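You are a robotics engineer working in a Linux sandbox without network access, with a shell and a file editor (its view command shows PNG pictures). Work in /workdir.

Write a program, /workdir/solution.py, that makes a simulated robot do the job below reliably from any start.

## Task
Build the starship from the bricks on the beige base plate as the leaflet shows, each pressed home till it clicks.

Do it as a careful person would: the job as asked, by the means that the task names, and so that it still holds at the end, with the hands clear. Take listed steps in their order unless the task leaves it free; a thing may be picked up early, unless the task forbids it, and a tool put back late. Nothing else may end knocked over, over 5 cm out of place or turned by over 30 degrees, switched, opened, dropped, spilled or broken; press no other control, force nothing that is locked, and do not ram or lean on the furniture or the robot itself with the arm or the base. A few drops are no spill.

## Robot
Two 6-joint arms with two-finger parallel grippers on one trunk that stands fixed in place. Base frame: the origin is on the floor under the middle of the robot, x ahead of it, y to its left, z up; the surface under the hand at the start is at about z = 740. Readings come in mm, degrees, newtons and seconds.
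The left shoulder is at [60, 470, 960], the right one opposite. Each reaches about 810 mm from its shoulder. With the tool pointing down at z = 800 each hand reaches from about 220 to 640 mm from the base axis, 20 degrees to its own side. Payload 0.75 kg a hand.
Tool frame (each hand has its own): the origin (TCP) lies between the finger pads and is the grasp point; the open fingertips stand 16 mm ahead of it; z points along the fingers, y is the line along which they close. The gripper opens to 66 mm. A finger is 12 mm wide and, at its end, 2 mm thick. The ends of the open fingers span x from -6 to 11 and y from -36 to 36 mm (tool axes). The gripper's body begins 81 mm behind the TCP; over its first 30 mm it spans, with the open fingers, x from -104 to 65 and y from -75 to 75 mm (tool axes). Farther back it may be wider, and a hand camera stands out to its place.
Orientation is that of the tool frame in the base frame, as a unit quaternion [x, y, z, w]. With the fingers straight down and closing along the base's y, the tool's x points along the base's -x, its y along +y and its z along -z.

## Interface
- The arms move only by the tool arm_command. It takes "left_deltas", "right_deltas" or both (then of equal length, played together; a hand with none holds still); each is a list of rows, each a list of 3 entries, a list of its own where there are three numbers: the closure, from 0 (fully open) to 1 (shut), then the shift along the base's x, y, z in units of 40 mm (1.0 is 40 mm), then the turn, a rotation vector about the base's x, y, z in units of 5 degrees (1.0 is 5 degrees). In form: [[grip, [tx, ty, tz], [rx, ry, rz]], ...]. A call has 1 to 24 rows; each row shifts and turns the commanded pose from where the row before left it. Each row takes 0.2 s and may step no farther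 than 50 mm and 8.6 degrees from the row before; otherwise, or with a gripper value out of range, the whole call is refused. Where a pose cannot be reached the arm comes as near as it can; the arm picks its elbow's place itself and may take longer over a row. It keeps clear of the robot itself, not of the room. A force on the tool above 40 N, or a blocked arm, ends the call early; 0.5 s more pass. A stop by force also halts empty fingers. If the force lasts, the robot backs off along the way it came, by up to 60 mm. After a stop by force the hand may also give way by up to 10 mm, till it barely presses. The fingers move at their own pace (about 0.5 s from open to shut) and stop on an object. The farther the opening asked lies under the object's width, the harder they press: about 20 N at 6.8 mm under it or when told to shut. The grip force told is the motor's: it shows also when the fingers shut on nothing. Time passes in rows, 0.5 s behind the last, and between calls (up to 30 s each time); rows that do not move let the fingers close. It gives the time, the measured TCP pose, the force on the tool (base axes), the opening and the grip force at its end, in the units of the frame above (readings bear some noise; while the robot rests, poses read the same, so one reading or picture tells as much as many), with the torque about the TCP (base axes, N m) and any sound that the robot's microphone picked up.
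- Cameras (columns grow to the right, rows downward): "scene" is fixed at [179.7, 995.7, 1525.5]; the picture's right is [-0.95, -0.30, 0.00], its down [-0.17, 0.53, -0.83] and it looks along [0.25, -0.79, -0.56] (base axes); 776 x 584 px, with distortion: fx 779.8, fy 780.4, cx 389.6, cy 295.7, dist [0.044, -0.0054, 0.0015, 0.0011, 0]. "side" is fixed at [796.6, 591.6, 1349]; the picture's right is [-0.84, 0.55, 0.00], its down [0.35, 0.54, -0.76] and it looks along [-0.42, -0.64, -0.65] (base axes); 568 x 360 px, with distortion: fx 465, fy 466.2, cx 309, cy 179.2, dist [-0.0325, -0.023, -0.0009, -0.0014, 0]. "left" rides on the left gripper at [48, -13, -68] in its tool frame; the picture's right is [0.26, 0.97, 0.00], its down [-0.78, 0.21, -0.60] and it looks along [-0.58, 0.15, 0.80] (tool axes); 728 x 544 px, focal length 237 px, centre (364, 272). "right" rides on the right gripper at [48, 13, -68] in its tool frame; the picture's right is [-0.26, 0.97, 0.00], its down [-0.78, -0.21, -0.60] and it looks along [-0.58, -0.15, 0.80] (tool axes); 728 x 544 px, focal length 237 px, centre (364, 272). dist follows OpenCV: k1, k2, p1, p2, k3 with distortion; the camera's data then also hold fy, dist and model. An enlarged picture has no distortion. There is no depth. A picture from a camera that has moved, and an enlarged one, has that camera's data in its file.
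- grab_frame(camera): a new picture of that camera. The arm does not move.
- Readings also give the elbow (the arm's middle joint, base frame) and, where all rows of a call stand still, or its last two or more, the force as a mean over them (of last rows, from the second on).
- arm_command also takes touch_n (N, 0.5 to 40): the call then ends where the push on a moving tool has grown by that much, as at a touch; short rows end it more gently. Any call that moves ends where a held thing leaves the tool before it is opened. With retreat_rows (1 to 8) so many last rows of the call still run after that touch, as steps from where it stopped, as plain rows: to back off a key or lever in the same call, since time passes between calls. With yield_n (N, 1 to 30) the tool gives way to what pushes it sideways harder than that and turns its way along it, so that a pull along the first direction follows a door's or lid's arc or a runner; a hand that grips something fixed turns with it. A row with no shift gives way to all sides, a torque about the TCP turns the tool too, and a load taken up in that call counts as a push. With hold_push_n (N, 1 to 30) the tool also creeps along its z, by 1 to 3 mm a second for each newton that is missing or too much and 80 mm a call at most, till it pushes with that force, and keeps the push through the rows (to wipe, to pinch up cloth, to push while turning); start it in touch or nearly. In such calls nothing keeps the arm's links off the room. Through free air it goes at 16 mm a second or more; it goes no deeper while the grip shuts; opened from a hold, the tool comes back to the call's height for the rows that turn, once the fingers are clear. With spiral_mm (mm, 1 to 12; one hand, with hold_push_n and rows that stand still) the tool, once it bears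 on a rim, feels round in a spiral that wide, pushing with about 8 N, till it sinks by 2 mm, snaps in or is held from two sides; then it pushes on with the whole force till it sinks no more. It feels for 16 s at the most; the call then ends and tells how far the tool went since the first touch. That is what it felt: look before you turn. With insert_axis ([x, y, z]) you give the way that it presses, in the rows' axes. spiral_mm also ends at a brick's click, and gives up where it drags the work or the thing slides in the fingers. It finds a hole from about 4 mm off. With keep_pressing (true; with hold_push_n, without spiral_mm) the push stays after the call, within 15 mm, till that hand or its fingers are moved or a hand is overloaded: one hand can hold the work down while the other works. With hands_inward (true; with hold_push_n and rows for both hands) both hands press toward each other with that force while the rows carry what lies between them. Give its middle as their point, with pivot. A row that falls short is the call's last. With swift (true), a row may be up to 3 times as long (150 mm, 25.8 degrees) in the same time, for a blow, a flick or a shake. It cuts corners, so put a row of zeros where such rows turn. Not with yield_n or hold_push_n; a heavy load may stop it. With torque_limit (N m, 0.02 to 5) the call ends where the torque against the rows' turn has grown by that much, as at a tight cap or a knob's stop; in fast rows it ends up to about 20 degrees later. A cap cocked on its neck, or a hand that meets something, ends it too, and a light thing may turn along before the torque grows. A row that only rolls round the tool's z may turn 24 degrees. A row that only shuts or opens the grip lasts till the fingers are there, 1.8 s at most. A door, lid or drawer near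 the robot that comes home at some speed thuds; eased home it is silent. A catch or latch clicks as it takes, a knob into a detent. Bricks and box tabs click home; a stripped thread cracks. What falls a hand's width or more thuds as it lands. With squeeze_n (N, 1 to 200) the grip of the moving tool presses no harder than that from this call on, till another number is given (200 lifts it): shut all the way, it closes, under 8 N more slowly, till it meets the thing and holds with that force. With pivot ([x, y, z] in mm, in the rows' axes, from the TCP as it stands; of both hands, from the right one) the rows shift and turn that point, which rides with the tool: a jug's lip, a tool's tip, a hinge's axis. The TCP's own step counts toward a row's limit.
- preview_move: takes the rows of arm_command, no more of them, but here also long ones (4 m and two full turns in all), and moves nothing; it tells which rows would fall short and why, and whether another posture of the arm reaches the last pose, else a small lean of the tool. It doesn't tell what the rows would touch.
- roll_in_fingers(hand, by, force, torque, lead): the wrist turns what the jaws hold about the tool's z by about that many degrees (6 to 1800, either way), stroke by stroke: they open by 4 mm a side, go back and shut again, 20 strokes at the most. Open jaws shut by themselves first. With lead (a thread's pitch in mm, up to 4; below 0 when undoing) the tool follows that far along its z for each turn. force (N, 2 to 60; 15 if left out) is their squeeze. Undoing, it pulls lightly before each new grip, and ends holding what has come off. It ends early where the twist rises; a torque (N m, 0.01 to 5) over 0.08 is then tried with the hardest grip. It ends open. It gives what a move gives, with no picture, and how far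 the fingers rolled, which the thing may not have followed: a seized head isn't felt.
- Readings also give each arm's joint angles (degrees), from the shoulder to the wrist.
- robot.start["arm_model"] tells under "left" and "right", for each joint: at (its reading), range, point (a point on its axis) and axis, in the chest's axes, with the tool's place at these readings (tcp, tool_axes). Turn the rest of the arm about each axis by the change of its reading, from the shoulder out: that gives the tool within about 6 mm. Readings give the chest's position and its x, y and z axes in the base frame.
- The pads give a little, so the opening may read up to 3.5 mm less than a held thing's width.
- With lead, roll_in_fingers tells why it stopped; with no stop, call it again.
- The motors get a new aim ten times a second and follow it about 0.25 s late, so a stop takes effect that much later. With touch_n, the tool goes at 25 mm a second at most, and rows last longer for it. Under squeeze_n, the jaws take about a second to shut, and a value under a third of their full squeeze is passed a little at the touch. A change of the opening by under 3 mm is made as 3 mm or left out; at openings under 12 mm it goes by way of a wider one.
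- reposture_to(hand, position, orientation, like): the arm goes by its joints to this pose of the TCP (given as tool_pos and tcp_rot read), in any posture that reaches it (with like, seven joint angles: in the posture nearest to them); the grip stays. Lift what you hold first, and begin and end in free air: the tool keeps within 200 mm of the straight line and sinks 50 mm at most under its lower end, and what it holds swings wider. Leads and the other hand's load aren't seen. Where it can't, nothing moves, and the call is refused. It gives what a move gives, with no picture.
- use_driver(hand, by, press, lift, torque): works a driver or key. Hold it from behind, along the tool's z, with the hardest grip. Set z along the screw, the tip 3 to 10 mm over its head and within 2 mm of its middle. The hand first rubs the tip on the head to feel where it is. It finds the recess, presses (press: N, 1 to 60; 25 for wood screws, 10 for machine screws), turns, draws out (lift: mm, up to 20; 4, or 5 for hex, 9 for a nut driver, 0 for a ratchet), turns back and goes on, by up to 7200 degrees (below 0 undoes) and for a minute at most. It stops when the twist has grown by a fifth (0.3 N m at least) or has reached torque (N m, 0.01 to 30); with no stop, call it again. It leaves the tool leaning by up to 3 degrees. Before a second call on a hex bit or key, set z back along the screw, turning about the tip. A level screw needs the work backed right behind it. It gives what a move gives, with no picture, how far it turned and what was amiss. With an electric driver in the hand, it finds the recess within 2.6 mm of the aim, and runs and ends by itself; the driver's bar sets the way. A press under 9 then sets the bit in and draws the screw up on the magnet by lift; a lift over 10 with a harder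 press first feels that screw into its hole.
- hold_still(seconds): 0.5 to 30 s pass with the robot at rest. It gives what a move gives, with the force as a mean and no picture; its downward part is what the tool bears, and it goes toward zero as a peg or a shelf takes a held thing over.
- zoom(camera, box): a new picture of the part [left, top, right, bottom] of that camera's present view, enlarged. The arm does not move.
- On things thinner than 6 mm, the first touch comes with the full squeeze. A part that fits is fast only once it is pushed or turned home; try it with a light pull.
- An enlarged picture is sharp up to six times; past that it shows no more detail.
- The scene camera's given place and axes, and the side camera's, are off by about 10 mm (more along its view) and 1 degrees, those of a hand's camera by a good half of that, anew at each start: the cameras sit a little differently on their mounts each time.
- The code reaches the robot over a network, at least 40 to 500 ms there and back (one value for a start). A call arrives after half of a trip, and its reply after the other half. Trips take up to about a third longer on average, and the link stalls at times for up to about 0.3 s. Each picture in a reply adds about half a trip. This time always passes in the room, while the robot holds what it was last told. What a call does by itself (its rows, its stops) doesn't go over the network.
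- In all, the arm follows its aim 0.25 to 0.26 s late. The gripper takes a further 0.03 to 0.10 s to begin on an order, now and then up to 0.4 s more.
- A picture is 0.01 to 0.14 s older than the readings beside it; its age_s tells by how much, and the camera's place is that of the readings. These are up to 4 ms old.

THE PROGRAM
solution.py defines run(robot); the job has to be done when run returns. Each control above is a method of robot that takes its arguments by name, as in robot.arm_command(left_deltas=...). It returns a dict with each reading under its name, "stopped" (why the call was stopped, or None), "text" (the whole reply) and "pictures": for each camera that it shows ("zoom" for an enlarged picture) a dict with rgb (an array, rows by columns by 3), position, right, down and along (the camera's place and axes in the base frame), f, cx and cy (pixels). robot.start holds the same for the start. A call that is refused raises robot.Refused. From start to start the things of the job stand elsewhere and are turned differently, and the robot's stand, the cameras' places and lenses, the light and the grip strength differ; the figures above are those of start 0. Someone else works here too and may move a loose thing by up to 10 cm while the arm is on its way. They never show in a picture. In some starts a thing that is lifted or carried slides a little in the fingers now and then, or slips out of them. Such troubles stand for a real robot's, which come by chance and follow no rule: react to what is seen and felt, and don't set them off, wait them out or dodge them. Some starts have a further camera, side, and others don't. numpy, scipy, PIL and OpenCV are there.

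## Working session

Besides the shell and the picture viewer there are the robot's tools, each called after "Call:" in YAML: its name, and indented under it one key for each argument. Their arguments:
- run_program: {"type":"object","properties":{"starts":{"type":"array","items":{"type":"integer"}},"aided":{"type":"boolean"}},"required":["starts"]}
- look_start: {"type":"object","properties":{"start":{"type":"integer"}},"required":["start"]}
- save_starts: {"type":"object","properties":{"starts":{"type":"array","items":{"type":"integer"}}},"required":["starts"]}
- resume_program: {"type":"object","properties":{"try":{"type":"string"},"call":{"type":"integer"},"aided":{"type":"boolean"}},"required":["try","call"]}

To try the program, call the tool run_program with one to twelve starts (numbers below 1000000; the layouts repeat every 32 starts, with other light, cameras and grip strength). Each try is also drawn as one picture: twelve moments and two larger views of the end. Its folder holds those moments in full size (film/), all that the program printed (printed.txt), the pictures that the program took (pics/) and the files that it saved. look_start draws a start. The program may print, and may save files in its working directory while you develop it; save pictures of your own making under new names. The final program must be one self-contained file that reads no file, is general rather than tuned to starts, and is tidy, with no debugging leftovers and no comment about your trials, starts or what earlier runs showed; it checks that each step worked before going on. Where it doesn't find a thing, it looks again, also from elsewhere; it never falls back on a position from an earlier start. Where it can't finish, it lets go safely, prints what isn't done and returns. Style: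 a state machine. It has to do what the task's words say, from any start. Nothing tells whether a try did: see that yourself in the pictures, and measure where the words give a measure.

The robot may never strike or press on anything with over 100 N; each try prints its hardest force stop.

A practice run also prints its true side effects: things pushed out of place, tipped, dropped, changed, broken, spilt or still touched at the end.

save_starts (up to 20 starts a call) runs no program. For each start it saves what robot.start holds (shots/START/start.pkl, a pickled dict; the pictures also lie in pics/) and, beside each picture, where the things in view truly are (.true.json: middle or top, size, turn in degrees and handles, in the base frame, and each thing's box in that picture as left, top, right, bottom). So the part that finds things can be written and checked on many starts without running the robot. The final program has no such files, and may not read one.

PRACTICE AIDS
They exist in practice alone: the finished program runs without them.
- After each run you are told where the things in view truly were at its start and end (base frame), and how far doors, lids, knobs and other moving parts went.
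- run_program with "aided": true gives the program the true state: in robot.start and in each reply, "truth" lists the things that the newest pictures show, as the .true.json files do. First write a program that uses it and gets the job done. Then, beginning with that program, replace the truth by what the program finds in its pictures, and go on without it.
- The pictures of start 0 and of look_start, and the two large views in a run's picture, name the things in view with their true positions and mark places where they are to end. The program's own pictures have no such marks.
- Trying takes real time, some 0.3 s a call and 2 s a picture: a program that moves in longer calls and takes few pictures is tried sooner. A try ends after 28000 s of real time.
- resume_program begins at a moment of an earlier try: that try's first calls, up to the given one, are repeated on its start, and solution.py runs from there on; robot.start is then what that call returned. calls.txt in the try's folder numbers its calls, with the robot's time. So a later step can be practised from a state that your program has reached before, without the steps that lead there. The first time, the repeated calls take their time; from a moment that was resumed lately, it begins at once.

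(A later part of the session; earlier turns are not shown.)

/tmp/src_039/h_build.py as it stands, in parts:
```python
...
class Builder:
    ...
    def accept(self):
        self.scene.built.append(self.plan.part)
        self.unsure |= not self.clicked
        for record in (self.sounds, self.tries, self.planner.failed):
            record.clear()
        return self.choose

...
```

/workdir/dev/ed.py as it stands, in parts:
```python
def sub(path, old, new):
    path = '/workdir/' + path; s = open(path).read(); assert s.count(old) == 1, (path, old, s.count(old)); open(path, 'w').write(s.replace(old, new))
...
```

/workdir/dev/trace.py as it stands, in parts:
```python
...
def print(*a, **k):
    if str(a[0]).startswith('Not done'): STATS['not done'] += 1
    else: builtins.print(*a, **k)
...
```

```bash
cd /workdir; diff -rq src /tmp/src_039 && echo same; sed -n 285,375p src/h_build.py
```

```text
same
            self.park()
        for self.arm in self.arms:
            for heading in (0, 40, -40):
                self.arm.swing(pose(tool_rotation(heading, 0.4 * abs(heading)), (300, 400 * self.arm.sign, 980)))
                if self.arm.calibrate_camera():
                    break
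        return self.calibrate_arms

    def calibrate_arms(self):
        """Both arms look at the plate from several sides; their joint readings are corrected to agree."""
        if not self.again("calibrate", 4):
            return self.finish
        scene, views, misfits = self.scene, [], []
        scene.plate, turned = None, 20 * (self.tries["calibrate"] - 1)
        for arm in sorted(self.arms, key=lambda arm: arm is not self.arm):
            self.use(arm)
            arm.set_opening(FULL_OPENING)
            self.travel(pose(tool_rotation((turned - 30) * arm.sign, 10), (430 - 2 * turned, 100 * arm.sign, 1030)))
            spotted = spot_plate(arm.zoom([0, 0, *arm.lens.size]))
            if spotted is not None and scene.plate is not None:
                spotted = max(spotted @ yawed((0, 90, 180, 270)), key=lambda p: p[:3, 0] @ scene.plate[:3, 0])
            scene.plate = scene.plate if spotted is None else spotted
            if scene.plate is None:
                return self.calibrate_arms
            for distance, tilt, swing in ((290, 0, 0), (210, 10, -40), (210, 10, 40), (240, 30, 0), (180, -10, 0)):
                reach = 20 if sum(view[0] is arm for view in views) > 1 else 40
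                self.face(scene.plate[:3, 3], distance, tilt, swing)
                picture = arm.look(apply(scene.plate, PLATE_CORNERS * (0.9 + reach / 100)))
                fit = search_plate(picture, scene.parts(), scene.plate, reach)
                if fit.share > 0.5:
                    views.append((arm, arm.joints, inverse(picture.camera) @ fit.pose))
                    scene.plate, misfits = calibrate_joints(self.arms, views, scene.plate)
        if min(sum(view[0] is arm for view in views) for arm in self.arms) < 3 or np.median(misfits) > 3.5:
            return self.calibrate_arms
        return self.survey

    def survey(self):
        """Charts the table, or a part of it, and marks the spots where something small lies."""
        scene, chart, searches = self.scene, Chart(), self.tries["search"]
        for cell in sorted(self.cells, key=lambda cell: cell[1] * self.arm.sign < 0):
            self.use(self.nearest_arm(cell))
            self.face(cell, 330, 0, -(0.5, 0.0, 1.0)[searches % 3] * self.arm.chain.bearing(cell))
            chart.add(self.arm.look(around(cell, 125, 160)), cell)
        if self.cells is CELLS:
            scene.take_over(chart)
        if scene.board is None:
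            return self.search
        clutter = cv2.erode(np.uint8(scene.clutter), disc(45 if searches or self.cells is not CELLS else 1)) > 0
        ignored = clutter | scene.taken(4) | chart.filled(apply(scene.plate, PLATE.corners), 8)
        spots = [scene.on_ground(spot) for spot in chart.spots(ignored, 0.05 if searches < 2 else 0.02)[:45]]
        self.spots = [spot for spot in spots if np.linalg.norm(spot - self.nearest_arm(spot).chain.shoulder) < FARTHEST]
        return self.identify

    def identify(self):
        """Finds out what lies at the spots. Those that stay unclear get a close look while a brick is missing."""
        scene, searches = self.scene, self.tries["search"]
        if self.home is None and not searches:
            self.glance(self.spots)
        on_ship = [scene.on_top(apply(scene.plate, part.cell[:3, 3])) for part in scene.built[::-1] if searches]
        for index, spot in enumerate(self.suspects + self.spots + on_ship):
            if (index < len(self.suspects) or scene.missing()) and not scene.explains(spot):
                self.use(self.viewer(spot))
                self.face(spot, 170, swing=(0, -30, 30)[searches % 3])
                self.note_brick(self.arm.look(around(spot, 50, 50)), spot, 20, leaning=scene.missing())
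        if self.home is not None:
            return self.choose
        return self.search if not searches and any(map(scene.surplus, LEAFLET)) else self.lay_out

    def lay_out(self):
        """Chooses which way the ship points on the plate, and where the plate is kept while it is built."""
        self.scene.plate, self.home = self.planner.lay_out()
        return self.choose

    def lost(self):
        """Looks for a brick around the place where it was last."""
        scene, place = self.scene, self.last_place
        if not self.again("lost", 8):
            return self.search
        self.cells, self.suspects = [np.r_[place[:2], BOARD_Z]], []
        if np.linalg.norm((place - scene.plate[:3, 3])[:2]) < 150:
            self.suspects = self.strays()
        self.suspects.append(scene.on_top(place))
        return self.survey

    def search(self):
        """Looks everywhere for what is missing; what is doubtful, and every other time all, is identified afresh."""
        if not self.again("search", 5):
            return self.finish
        scene = self.scene
        doubtful = [brick for brick in scene.bricks if self.tries["search"] % 2 == 0 or scene.surplus(brick) > 0]
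        scene.bricks = [brick for brick in scene.bricks if brick not in doubtful]
```

```bash
cd /workdir; cat src/g_plan.py
```

```text
# ---------------------------------------------------------------------------
# Choosing grips, and places to put a brick down. All choices are rated by costs.
# ---------------------------------------------------------------------------

TILTS = np.arange(-35, 51, 5)               # of the hand as it takes a brick
DROP_TILTS = np.arange(-45, 66, 5)          # and as it lets one go; the steepest need a small fall
GRIP_HEIGHT = 3.8           # of the fingertips above the bottom of a brick that is to be pressed on
RELEASE_OPENING, TAMP_OPENING = 24.0, 6.4
SET_DOWN, FLIP, TOUCHING, AWKWARD, HOPELESS = 7.0, 14.0, 20.0, 50.0, 100.0
LEAN = np.array([9.0, 7.0])         # the roll and pitch with which a brick comes down on one corner
CORNERS = np.array([(1, 1), (1, -1), (-1, 1), (-1, -1)])


def pivot_of(shape, corner):
    """The point of a brick's underside about which it leans toward a corner."""
    return np.r_[corner * (shape.high[:2] - 3), -HEIGHT / 2]


def leaning(shape, corner, share=1.0):
    """The pose of a brick that leans toward a corner, in the frame of the upright one."""
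    rotation, pivot = turn(share * np.r_[LEAN * corner[::-1] * (-1, 1), 0]), pivot_of(shape, corner)
    return pose(rotation, pivot - rotation @ pivot)


def tips_pose(tilt):
    """The tool at heading 0, with the lowest corner of its tips at z = 0 and the pads' hold over the origin."""
    rotation = tool_rotation(0, tilt)
    tips = TIP_CORNERS @ rotation.T
    return pose(rotation, [0.09 * tilt - tips[:, 0].mean(), 0, -tips[:, 2].min()])


TIPS_POSES = np.array([tips_pose(tilt) for tilt in TILTS])


def tilt_cost(tools):
    tilt = np.degrees(np.arccos((-tools[..., 2, 2]).clip(-1, 1)))
    return 0.04 * tilt + 0.0013 * tilt ** 2


def likeness(tools, tool):
    """From 1 for poses that are turned like the tool to 0 for quite different ones."""
    return np.exp(4 * (dot(tools[:, :3, :3], tool[:3, :3]).sum(1) - 3))


def yawed(angles):
    return np.array([pose(turn(Z * angle)) for angle in angles])


def closing_axes(shape, down):
    """The level axes along which a resting brick can be taken, each with its cost."""
    if shape.form == "round" and abs(down[2]) > 0.9:
        return [(turn(Z * angle) @ Y, 0.0) for angle in range(0, 180, 15)]
    if shape.form == "round":
        return [(unit(np.cross(down, Z)), 0.0), (Z, 2.0)]
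    axes = (Y, 0.0), (Z, 2.0), (X, 6.0 if shape.form == "slope" else float(shape.length > 2))
    return [(unit(axis - down * (axis @ down)), cost + 10 * abs(axis @ down)) for axis, cost in axes if abs(axis @ down) < 0.7]


@functools.lru_cache(64)
def usual_grips(shape, down):
    """Ways to hold a resting brick: the tool's poses in the brick's frame, the points that they hold, and costs."""
    down, rows = np.array(down), []
    for (axis, cost), sign in itertools.product(closing_axes(shape, down), (1, -1)):
        frame = np.c_[np.cross(down, sign * axis), sign * axis, -down]
        low, high = (shape.extremes @ frame).min(0), (shape.extremes @ frame).max(0)
        tall, lengthwise = high[2] - low[2], shape.form == "slope" and axis[0] > 0.7
        middle = np.r_[shape.studs.mean(0), 0] if axis[2] > 0.9 else shape.middle + lengthwise * Z * (LIP - HEIGHT) / 2
        base = pose(frame, frame @ (middle @ frame[:, 0], (low[1] + high[1]) / 2, low[2]))
        heights = {2.2: 1, GRIP_HEIGHT: 0} if tall < 13 else {tall / 2 - 3.5: 0, tall - 5.5: 4}
        if lengthwise and abs(down[2]) > 0.7:
            heights = {LIP - 2: 1}
        offsets = [d for d in (0, 2, -2, 4.5, -4.5, 9, -9) if abs(d) < (high[0] - low[0]) / 2 - 3.5]
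        for height, offset in itertools.product(heights, offsets):
            hold = base @ pose(None, (offset, 0, height))
            rows += [(hold @ tips, hold[:3, 3], cost + 0.15 * abs(offset) + heights[height]) for tips in TIPS_POSES]
    return [np.array(column) for column in zip(*rows)]


@functools.cache
def odd_grips(shape):
    """The same for want of room or reach: from any side, on any part of two opposite faces."""
    axes = [Z, -Z] + [turn(Z * angle) @ X for angle in range(0, 360, 30 if shape.form == "round" else 90)]
    grid, rows = np.mgrid[-26:27, 0:1, -26:27].reshape(3, -1).T, []
    for axis, spin in itertools.product(axes, range(0, 360, 10)):
        rotation, sides = turn_onto(Y, axis) @ turn(Y * spin), np.sort(shape.corners @ axis)[[0, -1]]
        across, along = grid[shape.contains((grid + sides[:, None, None] * Y) @ rotation.T, 0.3).all(0)].T[::2]
        for x, depth in itertools.product(range(across.min() + 1, across.max(), 2), (3, 4.5, 6.5, 9)):
            covered = along[np.abs(across - x) < 5]
            bite = np.count_nonzero(covered < covered.min() + depth - 1.2)
            hold = rotation @ (x, STUD_HEIGHT / 2 * axis[2], covered.min() + depth)
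            rows.append((pose(rotation, hold - rotation @ TIPS), hold,
                         4 + 180 / bite + 0.3 * np.linalg.norm(hold - shape.mass_centre)))
    return [np.array(column) for column in zip(*rows)]


def grips_for(brick, odd):
    """Ways to take a brick as it lies. The open fingers may come down twisted against it, and more level than it
    is: they turn it as they close. Returns the grips, and for each way its grip's index, the pose in which the
    fingers come down, the opening and a cost."""
    shape, up, rows = brick.shape, brick.pose[2, :3], []
    sets = [odd_grips(shape)] if odd else [usual_grips(shape, tuple(down.round(6))) for down in near_downs(shape, -up)]
    held, holds, costs = (np.concatenate(column) for column in zip(*sets))
    held, holds, costs = (column[held[:, :3, 2] @ up < -0.4] for column in (held, holds, costs))
    closing = held[:, :3, 1]
    widths, slants = np.ptp(closing @ shape.extremes.T, axis=1), np.degrees(np.arcsin((closing @ up).clip(-1, 1)))
    most_twist = np.where(widths > 20, 15, 45) * (shape.form != "round")
    for share, twist in itertools.product((0.0, 0.5, 1.0), range(-45, 46, 15)):
        k = np.flatnonzero((abs(twist) <= most_twist) & (np.abs(slants) >= 8 * (share > 0)))
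        if len(k):
            roll, askew = share * slants[k], held[k]
            turns = Rotation.from_rotvec(roll[:, None] * unit(np.cross(up, closing[k])), degrees=True).as_matrix()
            askew[:, :3, 3] -= holds[k]
            askew[:, :3] = turn(up * twist) @ turns @ askew[:, :3]
            askew[:, :3, 3] += holds[k]
            openings = (widths[k] + 10 * np.sin(np.radians(abs(twist)))) / np.cos(np.radians(twist)) + 0.15 * np.abs(roll) + 9
            risk = 0.14 * abs(twist) + (0.004 if shape.length > 3 else 0.012) * twist ** 2 + 0.4 * np.abs(roll)
            rows.append((k, askew, openings, costs[k] + risk))
    return held, *(np.concatenate(column) for column in zip(*rows))


def flips_left(shape, downs):
    """How many times a brick that rests this way has to be turned over till it stands upright."""
    x, y, z = np.moveaxis(downs, -1, 0)
    if shape.form == "slope":
        return np.select([z < -0.9, x < -0.9, (x > 0.3) & (np.abs(y) < 0.5)], [0, 1, 1.9], 2.2)
    return np.select([z < -0.9, z < 0.5], [0, 1 + 0.1 * (shape.length - 2) * np.abs(x)], 2)


def tipping(brick, grips):
    """For grips and each of the DROP_TILTS: the flips that are left once the brick is let go, and the cost of
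    putting it down like that."""
    rotations, which = np.unique(grips[:, :3, :3].round(4), axis=0, return_inverse=True)
    tools = np.array([tool_rotation(0, tilt) for tilt in range(DROP_TILTS[0] - 10, DROP_TILTS[-1] + 11, 5)])
    downs = np.einsum("gij,tj->gti", rotations, -tools[:, 2])
    rested = roll_out(brick.shape, downs)
    flips = flips_left(brick.shape, rested)
    risk = np.lib.stride_tricks.sliding_window_view(flips, 5, axis=1) @ [0.15, 0.25, 0.2, 0.25, 0.15]
    tumble = 0.1 * np.maximum(np.degrees(np.arccos(dot(downs, rested).clip(-1, 1))) - 3, 0) + tilt_cost(tools)
    steep = 0.3 * np.abs(DROP_TILTS - DROP_TILTS.clip(TILTS[0], TILTS[-1]))
    costs = (SET_DOWN + 4 * brick.moves + tumble[:, 2:-2] + steep
             + FLIP * (1 + 0.2 * brick.moves) * np.maximum(risk, flips[:, 2:-2]))
    return flips[which.ravel(), 2:-2], costs[which.ravel()]


def best_few(grips, costs):
    """The grips that are among the best, and their costs; of those that are turned alike, only one."""
    order = np.argsort(costs)
    best = order[np.unique(grips[order, :3, :3].round(2), axis=0, return_index=True)[1]]
    best = best[costs[best] < min(costs.min() + 6, HOPELESS)]
    return grips[best], costs[best]


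def least_cost(ways):
    return min(costs.min(initial=HOPELESS / 2) for _, costs in ways)


def turning_grips(brick, down):
    """The best few grips with which a brick that rests this way can be turned over, and their costs above the least."""
    grips, _, costs = usual_grips(brick.shape, tuple(down.round(6)))
    flips, tip_costs = tipping(brick, grips)
    costs = costs + np.where(flips < flips_left(brick.shape, down) - 0.5, tip_costs, HOPELESS).min(1)
    return best_few(grips, costs - costs.min())


def bearing_points(shape):
    """Where the fingertips can press on a brick's top, the middle first, and the normal of the surface there."""
    middle, reach = -2.7 * (shape.name == "2x2 slope"), 4.7 * (shape.length - 2)
    planes = shape.outer[shape.outer[:, 2] > 0.05]
    for x in dict.fromkeys((middle, middle - reach, middle + reach)):
        heights = -(planes[:, 3] + planes[:, 0] * x) / planes[:, 2]
        yield np.r_[x, 0, heights.min()], planes[heights.argmin(), :3]


def with_room(costs, relief, tools, openings):
    """The costs with what the hand's want of room adds; those that are far from the best are dropped."""
    order, result = np.argsort(costs), np.full(len(costs), np.inf)
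    for chosen in np.split(order, range(500, len(order), 500)):
        chosen = chosen[costs[chosen] < min(result.min(), HOPELESS)]
        if len(chosen):
            result[chosen] = costs[chosen] + relief.costs(tools[chosen], np.broadcast_to(openings, len(costs))[chosen])
    return result


@dataclass
class Plan:
    """How a brick is taken, and for which part (None if it is only in the way)."""
    arm: Arm
    brick: Brick
    part: Part
    held: np.ndarray
    askew: np.ndarray
    opening: float
    cost: float
    cramped: bool


class Planner:
    def __init__(self, scene, arms):
        self.scene, self.arms = scene, arms
        self.failed = []        # tool poses at which the part that is due hasn't gone on

    def plate_cost(self, plate):
        """How awkward the parts that are still to come are to reach with the plate at this pose."""
        cells = np.array([plate @ shifted(part.cell, Z * (GRIP_HEIGHT - HEIGHT / 2))
                          for part in LEAFLET if part not in self.scene.built])
        tools = cells[:, None] @ (yawed((0, 180))[:, None] @ TIPS_POSES[TILTS <= 45]).reshape(-1, 4, 4)
        costs = np.min([arm.chain.strain(tools) for arm in self.arms], axis=0) + 3 * tilt_cost(tools)
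        return (costs.min(1).clip(max=TOUCHING) ** 2).mean() ** 0.5

    def lay_out(self):
        """The best of the plate's four turns, and a pose close to that where the arms reach all parts well."""
        start, options = levelled(self.scene.plate), []
        relief = Relief(self.scene.ground, start[:3, 3], self.scene.solids())
        rim = PLATE.points[~PLATE.detail] * (1.05, 1.05, 0)
        shifts = [np.zeros(3)] + [turn(Z * direction) @ X * length for direction in range(0, 360, 45) for length in (12, 24)]
        for shift, yaw in itertools.product(shifts, (0, 8, -8, 15, -15)):
            moved = nudged(start, np.r_[shift, 0, 0, yaw])
            in_the_way = np.abs(relief.gaps(apply(moved, rim), relief.heights) - PLATE_THICKNESS).max() > 2
            effort = 0.04 * np.linalg.norm(shift) + 0.06 * abs(yaw) + (0.7 + 3 * in_the_way) * bool(yaw or shift.any())
            options += [(self.plate_cost(moved @ quarter) + effort, start @ quarter, moved @ quarter)
                        for quarter in yawed((0, 90, 180, 270))]
        return min(options, key=lambda option: option[0])[1:]

    def leanings(self, arm, grips, part, cell):
        """For each corner and grip, the tool's pose with the brick leaning on that corner, and its cost.
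        The low corner has to be at the far end from a part that the brick abuts."""
        leans = np.array([shifted(leaning(part.shape, corner), Z) for corner in CORNERS])
        tools = levelled(self.scene.plate) @ cell @ leans[:, None] @ grips
        blocked = CORNERS @ (self.scene.away_from_neighbour(part) @ cell[:3, :2]) < -0.5
        return tools, np.where(blocked[:, None], np.inf, arm.chain.strain(tools) + 0.5 * tilt_cost(tools))

    def low_corners(self, arm, held, part, cell):
        """The corners on which the held brick can come down, the best first."""
        tools, costs = (column[:, 0] for column in self.leanings(arm, inverse(held)[None], part, cell))
        costs = costs + self.scene.relief(tools[0, :3, 3]).costs(tools, arm.opening + 1.5)
        return [CORNERS[k] for k in np.argsort(costs) if costs[k] <= costs.min() + 4]

    def crowding(self, tools, part):
        """For poses of the tool on the plate: how closely the fingers that hold a part pass the one that it abuts."""
        away, body = self.scene.away_from_neighbour(part), apply(part.cell, part.shape.corners)
        corners = np.hstack([finger_corners(2 * part.shape.high[1], side).reshape(2, 4, 3) for side in (-1, 1)])
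        tips, backs = (ends @ tools[:, :3, :3].swapaxes(1, 2) + tools[:, None, :3, 3] for ends in corners)
        share = ((body[:, 2].max() - tips[..., 2]) / np.maximum(backs - tips, 1e-3)[..., 2]).clip(0, 1)
        gaps = (tips @ away + share * np.minimum((backs - tips) @ away, 0)).min(1) - (body @ away).min()
        return 3 * away.any() * np.square((1.8 - gaps).clip(0, 2.5))

    def placing(self, arm, grips, part):
        """For each grip, the cost of pressing the part on with it, and the brick's pose on the plate."""
        shape, plate = part.shape, levelled(self.scene.plate)
        tips = grips[:, :3] @ np.c_[TIP_CORNERS, np.ones(2)].T
        tilt = np.degrees(np.arctan2(-grips[:, 2, 0], -grips[:, 2, 2]))
        hold = tips.mean(2) + 0.09 * tilt[:, None] * np.cross(Z, grips[:, :3, 1]) - shape.middle
        quality = (np.square(tips[:, 2].min(1) + HEIGHT / 2 - GRIP_HEIGHT) + 0.15 * dot(hold[:, :2], hold[:, :2])
                   + np.square(grips[:, 2, 1] / 0.05) + np.square(grips[:, 0, 1] / 0.05) * (shape.symmetry < 4)
                   + 0.5 * np.maximum(-8 - tilt, 0))
        cells = part.cell @ yawed(range(0, 360, 360 // shape.symmetry))
        on_plate = (cells[:, None] @ grips).reshape(-1, 4, 4)
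        tools = plate @ on_plate
        leaned = np.concatenate([self.leanings(arm, grips, part, cell)[1].min(0) for cell in cells])
        costs = (np.tile(quality, len(cells)) + arm.chain.strain(tools) + 3 * tilt_cost(tools) + 0.4 * leaned
                 + self.crowding(on_plate, part) + sum(4 * likeness(tools, failed) for failed in self.failed))
        costs = with_room(costs, self.scene.relief(tools[0, :3, 3]), tools, RELEASE_OPENING).reshape(len(cells), -1)
        return costs.min(0), cells[costs.argmin(0)]

    def tampings(self, arm, part, cell, others):
        """Ways to press with the fingertips on a part, and then on those of the others that lie bare: the tool's
        pose on the plate, the point of the tool that bears, and the forces."""
        plate, own, rest = levelled(self.scene.plate), [], []
        relief = Relief(self.scene.ground, plate[:3, 3], [(part.shape, plate @ cell), *self.scene.solids()])
        others = sorted(others, key=lambda other: np.linalg.norm(other.cell[:3, 3] - cell[:3, 3]))
        for shape, where in [(part.shape, cell)] + [(other.shape, other.cell) for other in others]:
            yaws = yawed(range(0, 360, 90 if shape.symmetry == 4 else 180))
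            turns = (yaws[:, None] @ TIPS_POSES[np.abs(TILTS) >= 10]).reshape(-1, 4, 4)
            for place, normal in bearing_points(shape):
                points = TIP_CORNERS[(normal @ turns[:, :3, :3] @ TIP_CORNERS.T).argmin(1)]
                turns[:, :3, 3] = place - np.einsum("nij,nj->ni", turns[:, :3, :3], points)
                tools = shifted(plate, Z * 2) @ where @ turns
                costs = (arm.chain.strain(tools) + tilt_cost(tools) + relief.costs(tools, TAMP_OPENING)
                         - 3 * likeness(tools, arm.tool))
                k = costs.argmin()
                if where is cell or costs[k] < TOUCHING:
                    (own if where is cell else rest).append((where @ turns[k], points[k]))
        return ([(*own[0], (24, 33))] + [(*way, (33, 46)) for way in own[1:] + own[:1]]
                + [(*way, (24,)) for way in rest[:6]])

    def picking(self, brick, part, at_hand=None, inertia=0.0):
        """The best way to take a brick: to press it on at once, or to put it down in a better attitude.
        With inertia, the arm at hand is preferred as it stands."""
        relief, plans = self.scene.relief(brick.pose[:3, 3], brick), []
        least_placing = least_cost(self.good_grips(brick.shape, part))
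        for odd in (False, True):
            held, index, askew, openings, extra = grips_for(brick, odd)
            set_down = tipping(brick, held)[1].min(1) + least_placing
            tools = brick.pose @ askew
            extra += tilt_cost(tools) + sum(8 * likeness(tools, failed) for failed in brick.failed)
            if at_hand is not None:
                extra += 2 * inertia * np.clip(3 - dot(tools[:, :3, :3], at_hand.tool[:3, :3]).sum(1), 0, 0.3) ** 0.5
            for arm in self.arms:
                after = set_down if odd or part is None else np.minimum(set_down, self.placing(arm, held, part)[0])
                costs = extra + after[index] + arm.chain.strain(tools) + inertia * (arm is not at_hand)
                with_hand = with_room(costs, relief, tools, openings)
                k = with_hand.argmin()
                plans.append(Plan(arm, brick, part, held[index[k]], askew[k], openings[k], with_hand[k],
                                  with_hand[k] > costs[k] + TOUCHING))
            plan = min(plans, key=lambda plan: plan.cost)
            if plan.cost < AWKWARD and not plan.cramped:
                break
        return plan

    def in_the_way(self, brick, part):
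        """The loose bricks that keep the hand from the best grip on this one."""
        loose, self.scene.bricks = self.scene.bricks, []
        plan, self.scene.bricks = self.picking(brick, part), loose
        hand = apply(brick.pose @ plan.askew, HAND + plan.opening / 2 * np.outer(HAND_OPENS, Y))
        return [other for other in loose if other is not brick and other.shape.contains(apply(inverse(other.pose), hand), 12).any()]

    def good_grips(self, shape, part):
        """For each arm, the best few grips on an upright brick, and the costs of pressing it on as the part."""
        grips, _, costs = usual_grips(shape, (0, 0, -1))
        return [best_few(grips, costs if part is None else self.placing(arm, grips, part)[0]) for arm in self.arms]

    def outlook(self, ways, rested, places):
        """The cost of taking a brick that rests in these poses about these places, in one of each arm's ways."""
        result = np.full((len(places), len(rested)), HOPELESS / 2)
        for arm, (grips, costs) in zip(self.arms, ways):
            tools = np.tile(rested[:, None] @ grips, (len(places), 1, 1, 1, 1))
            tools[..., :3, 3] += places[:, None, None]
            result = np.minimum(result, (costs + arm.chain.strain(tools) + tilt_cost(tools)).min(2, initial=np.inf))
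        return result

    def want_of_height(self, tools, low):
        """By how much the tool has to be raised at these poses for the hand's low points to clear the ground."""
        points = HAND[low] @ tools[..., :3, :3].swapaxes(-1, -2) + tools[..., None, :3, 3]
        pixels = np.int32(Chart.pixel(points)).clip(0, np.subtract(self.scene.ground.shape[::-1], 1))
        return (self.scene.ground[pixels[..., 1], pixels[..., 0]] + 1.2 * HAND_MARGINS[low] - points[..., 2]).max(-1, initial=0)

    def setting_down(self, arm, brick, held, part):
        """The best way to put down a brick that sits in the hand like this: its cost and the tool's pose."""
        shape, yaws = brick.shape, yawed(range(0, 360, 15))
        places, room = self.scene.free_spots()
        costs = (0.15 * np.maximum(shape.high[0] + 28 - room, 0) + 1000 * (room < shape.high[0] + 8)
                 + 0.004 * np.linalg.norm(places - arm.tool[:3, 3], axis=1) + 1.5 * (places[:, 2] < BOARD_Z)
                 + 0.006 * np.abs(places[:, 1]) + 1000 * (np.linalg.norm(places - arm.chain.shoulder, axis=1) > 720))
        chosen = np.argsort(costs)[:200]
        places, costs = places[chosen], costs[chosen]
        flips, tip_costs = (column[0] for column in tipping(brick, inverse(held)[None]))
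        upright, tools, totals = self.good_grips(shape, part), [], []
        for k in np.argsort(tip_costs)[:5]:
            level = pose(tool_rotation(0, DROP_TILTS[k]))
            level[:3, 3] -= np.r_[(level @ held)[:2, 3], apply(level @ held, shape.extremes)[:, 2].min()]
            tool = np.tile(yaws @ level, (len(places), 1, 1, 1))
            tool[..., :3, 3] += places[:, None]
            fall = self.want_of_height(tool, apply(level, HAND)[:, 2] < 1.2 * HAND_MARGINS)
            tool[..., 2, 3] += fall
            rotation = at_rest(shape, (level @ held)[:3, :3])
            rested = yaws @ pose(rotation, -Z * (shape.extremes @ rotation[2]).min())
            later = (self.outlook([turning_grips(brick, -rotation[2])] * 2, rested, places) + least_cost(upright)
                     if flips[k] else self.outlook(upright, rested, places))
            tools.append(tool.reshape(-1, 4, 4))
            totals.append((costs[:, None] + later + arm.chain.strain(tool) + 0.5 * fall).ravel() + tip_costs[k])
        tools = np.concatenate(tools)
        totals = np.concatenate(totals) + sum(4 * likeness(tools, failed) for failed in brick.failed)
        best = np.argsort(totals)[:30]
        totals = [totals[k] + self.scene.relief(tools[k, :3, 3]).costs(tools[k, None], arm.opening + 12)[0] for k in best]
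        return min(totals), tools[best[np.argmin(totals)]]
```

```bash
cd /workdir; grep -n "class Part" -A 22 src/f_chart.py; cd dev; python3 - <<'EOF'
from ed import sub
sub('src/h_build.py', '''        self.scene.built.append(self.plan.part)
        self.unsure |= not self.clicked
''', '''        self.scene.built.append(self.plan.part)
        if not self.clicked:
            self.unsure = True
            print(f"Seen in place and pressed hard, but a click is missing ({dict(self.sounds)}): {self.plan.part}.")
''')
EOF
cd ..; ./build.sh dev/snap.py dev/trace.py dev/guard.py dev/timing.py; cd dev; python3 smoke.py | tail -5
```

```text
143:class Part:
144-    step: int
145-    colour: str
146-    shape: Solid
147-    cell: np.ndarray        # its pose on the plate
148-
149-    def __str__(self):
150-        return f"the {self.colour} {self.shape.name} of step {self.step}"
151-
152-
153-def leaflet_part(step, colour, name, column, row, level, across=False):
154-    """A part by its first column and row of studs. The nose points toward higher columns."""
155-    shape = SHAPES[name]
156-    studs = np.array((2, shape.length) if across else (shape.length, 2))
157-    middle = (np.array([column, row]) + studs / 2 - PLATE_STUDS / 2) * PITCH
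158-    return Part(step, colour, shape, pose(turn(Z * 90 * across), (*middle, (level - 0.5) * HEIGHT)))
159-
160-
161-LEAFLET = [leaflet_part(*entry) for entry in (
162-    (2, "dark grey", "2x4", 2, 6, 1), (2, "dark grey", "2x4", 6, 6, 1),
163-    (3, "white", "2x3 slope", 10, 6, 1),
164-    (4, "white", "2x4", 2, 1, 1), (4, "white", "2x4", 2, 11, 1),
165-    (5, "red", "2x2 slope", 6, 1, 1), (5, "red", "2x2 slope", 6, 11, 1),
2753 solution.py
[8]      resync
[10]      travel miss [ 119.2  149.6 -126.9   -4.   -12.   -29.2] joints [52. 19. 80. -0. 82. 52.]
[11]    id 11 [450. 250. 752.] none 0.7s
[11] CHOOSE t=0 built 1, loose 0 drift [0. 0. 0.]
```

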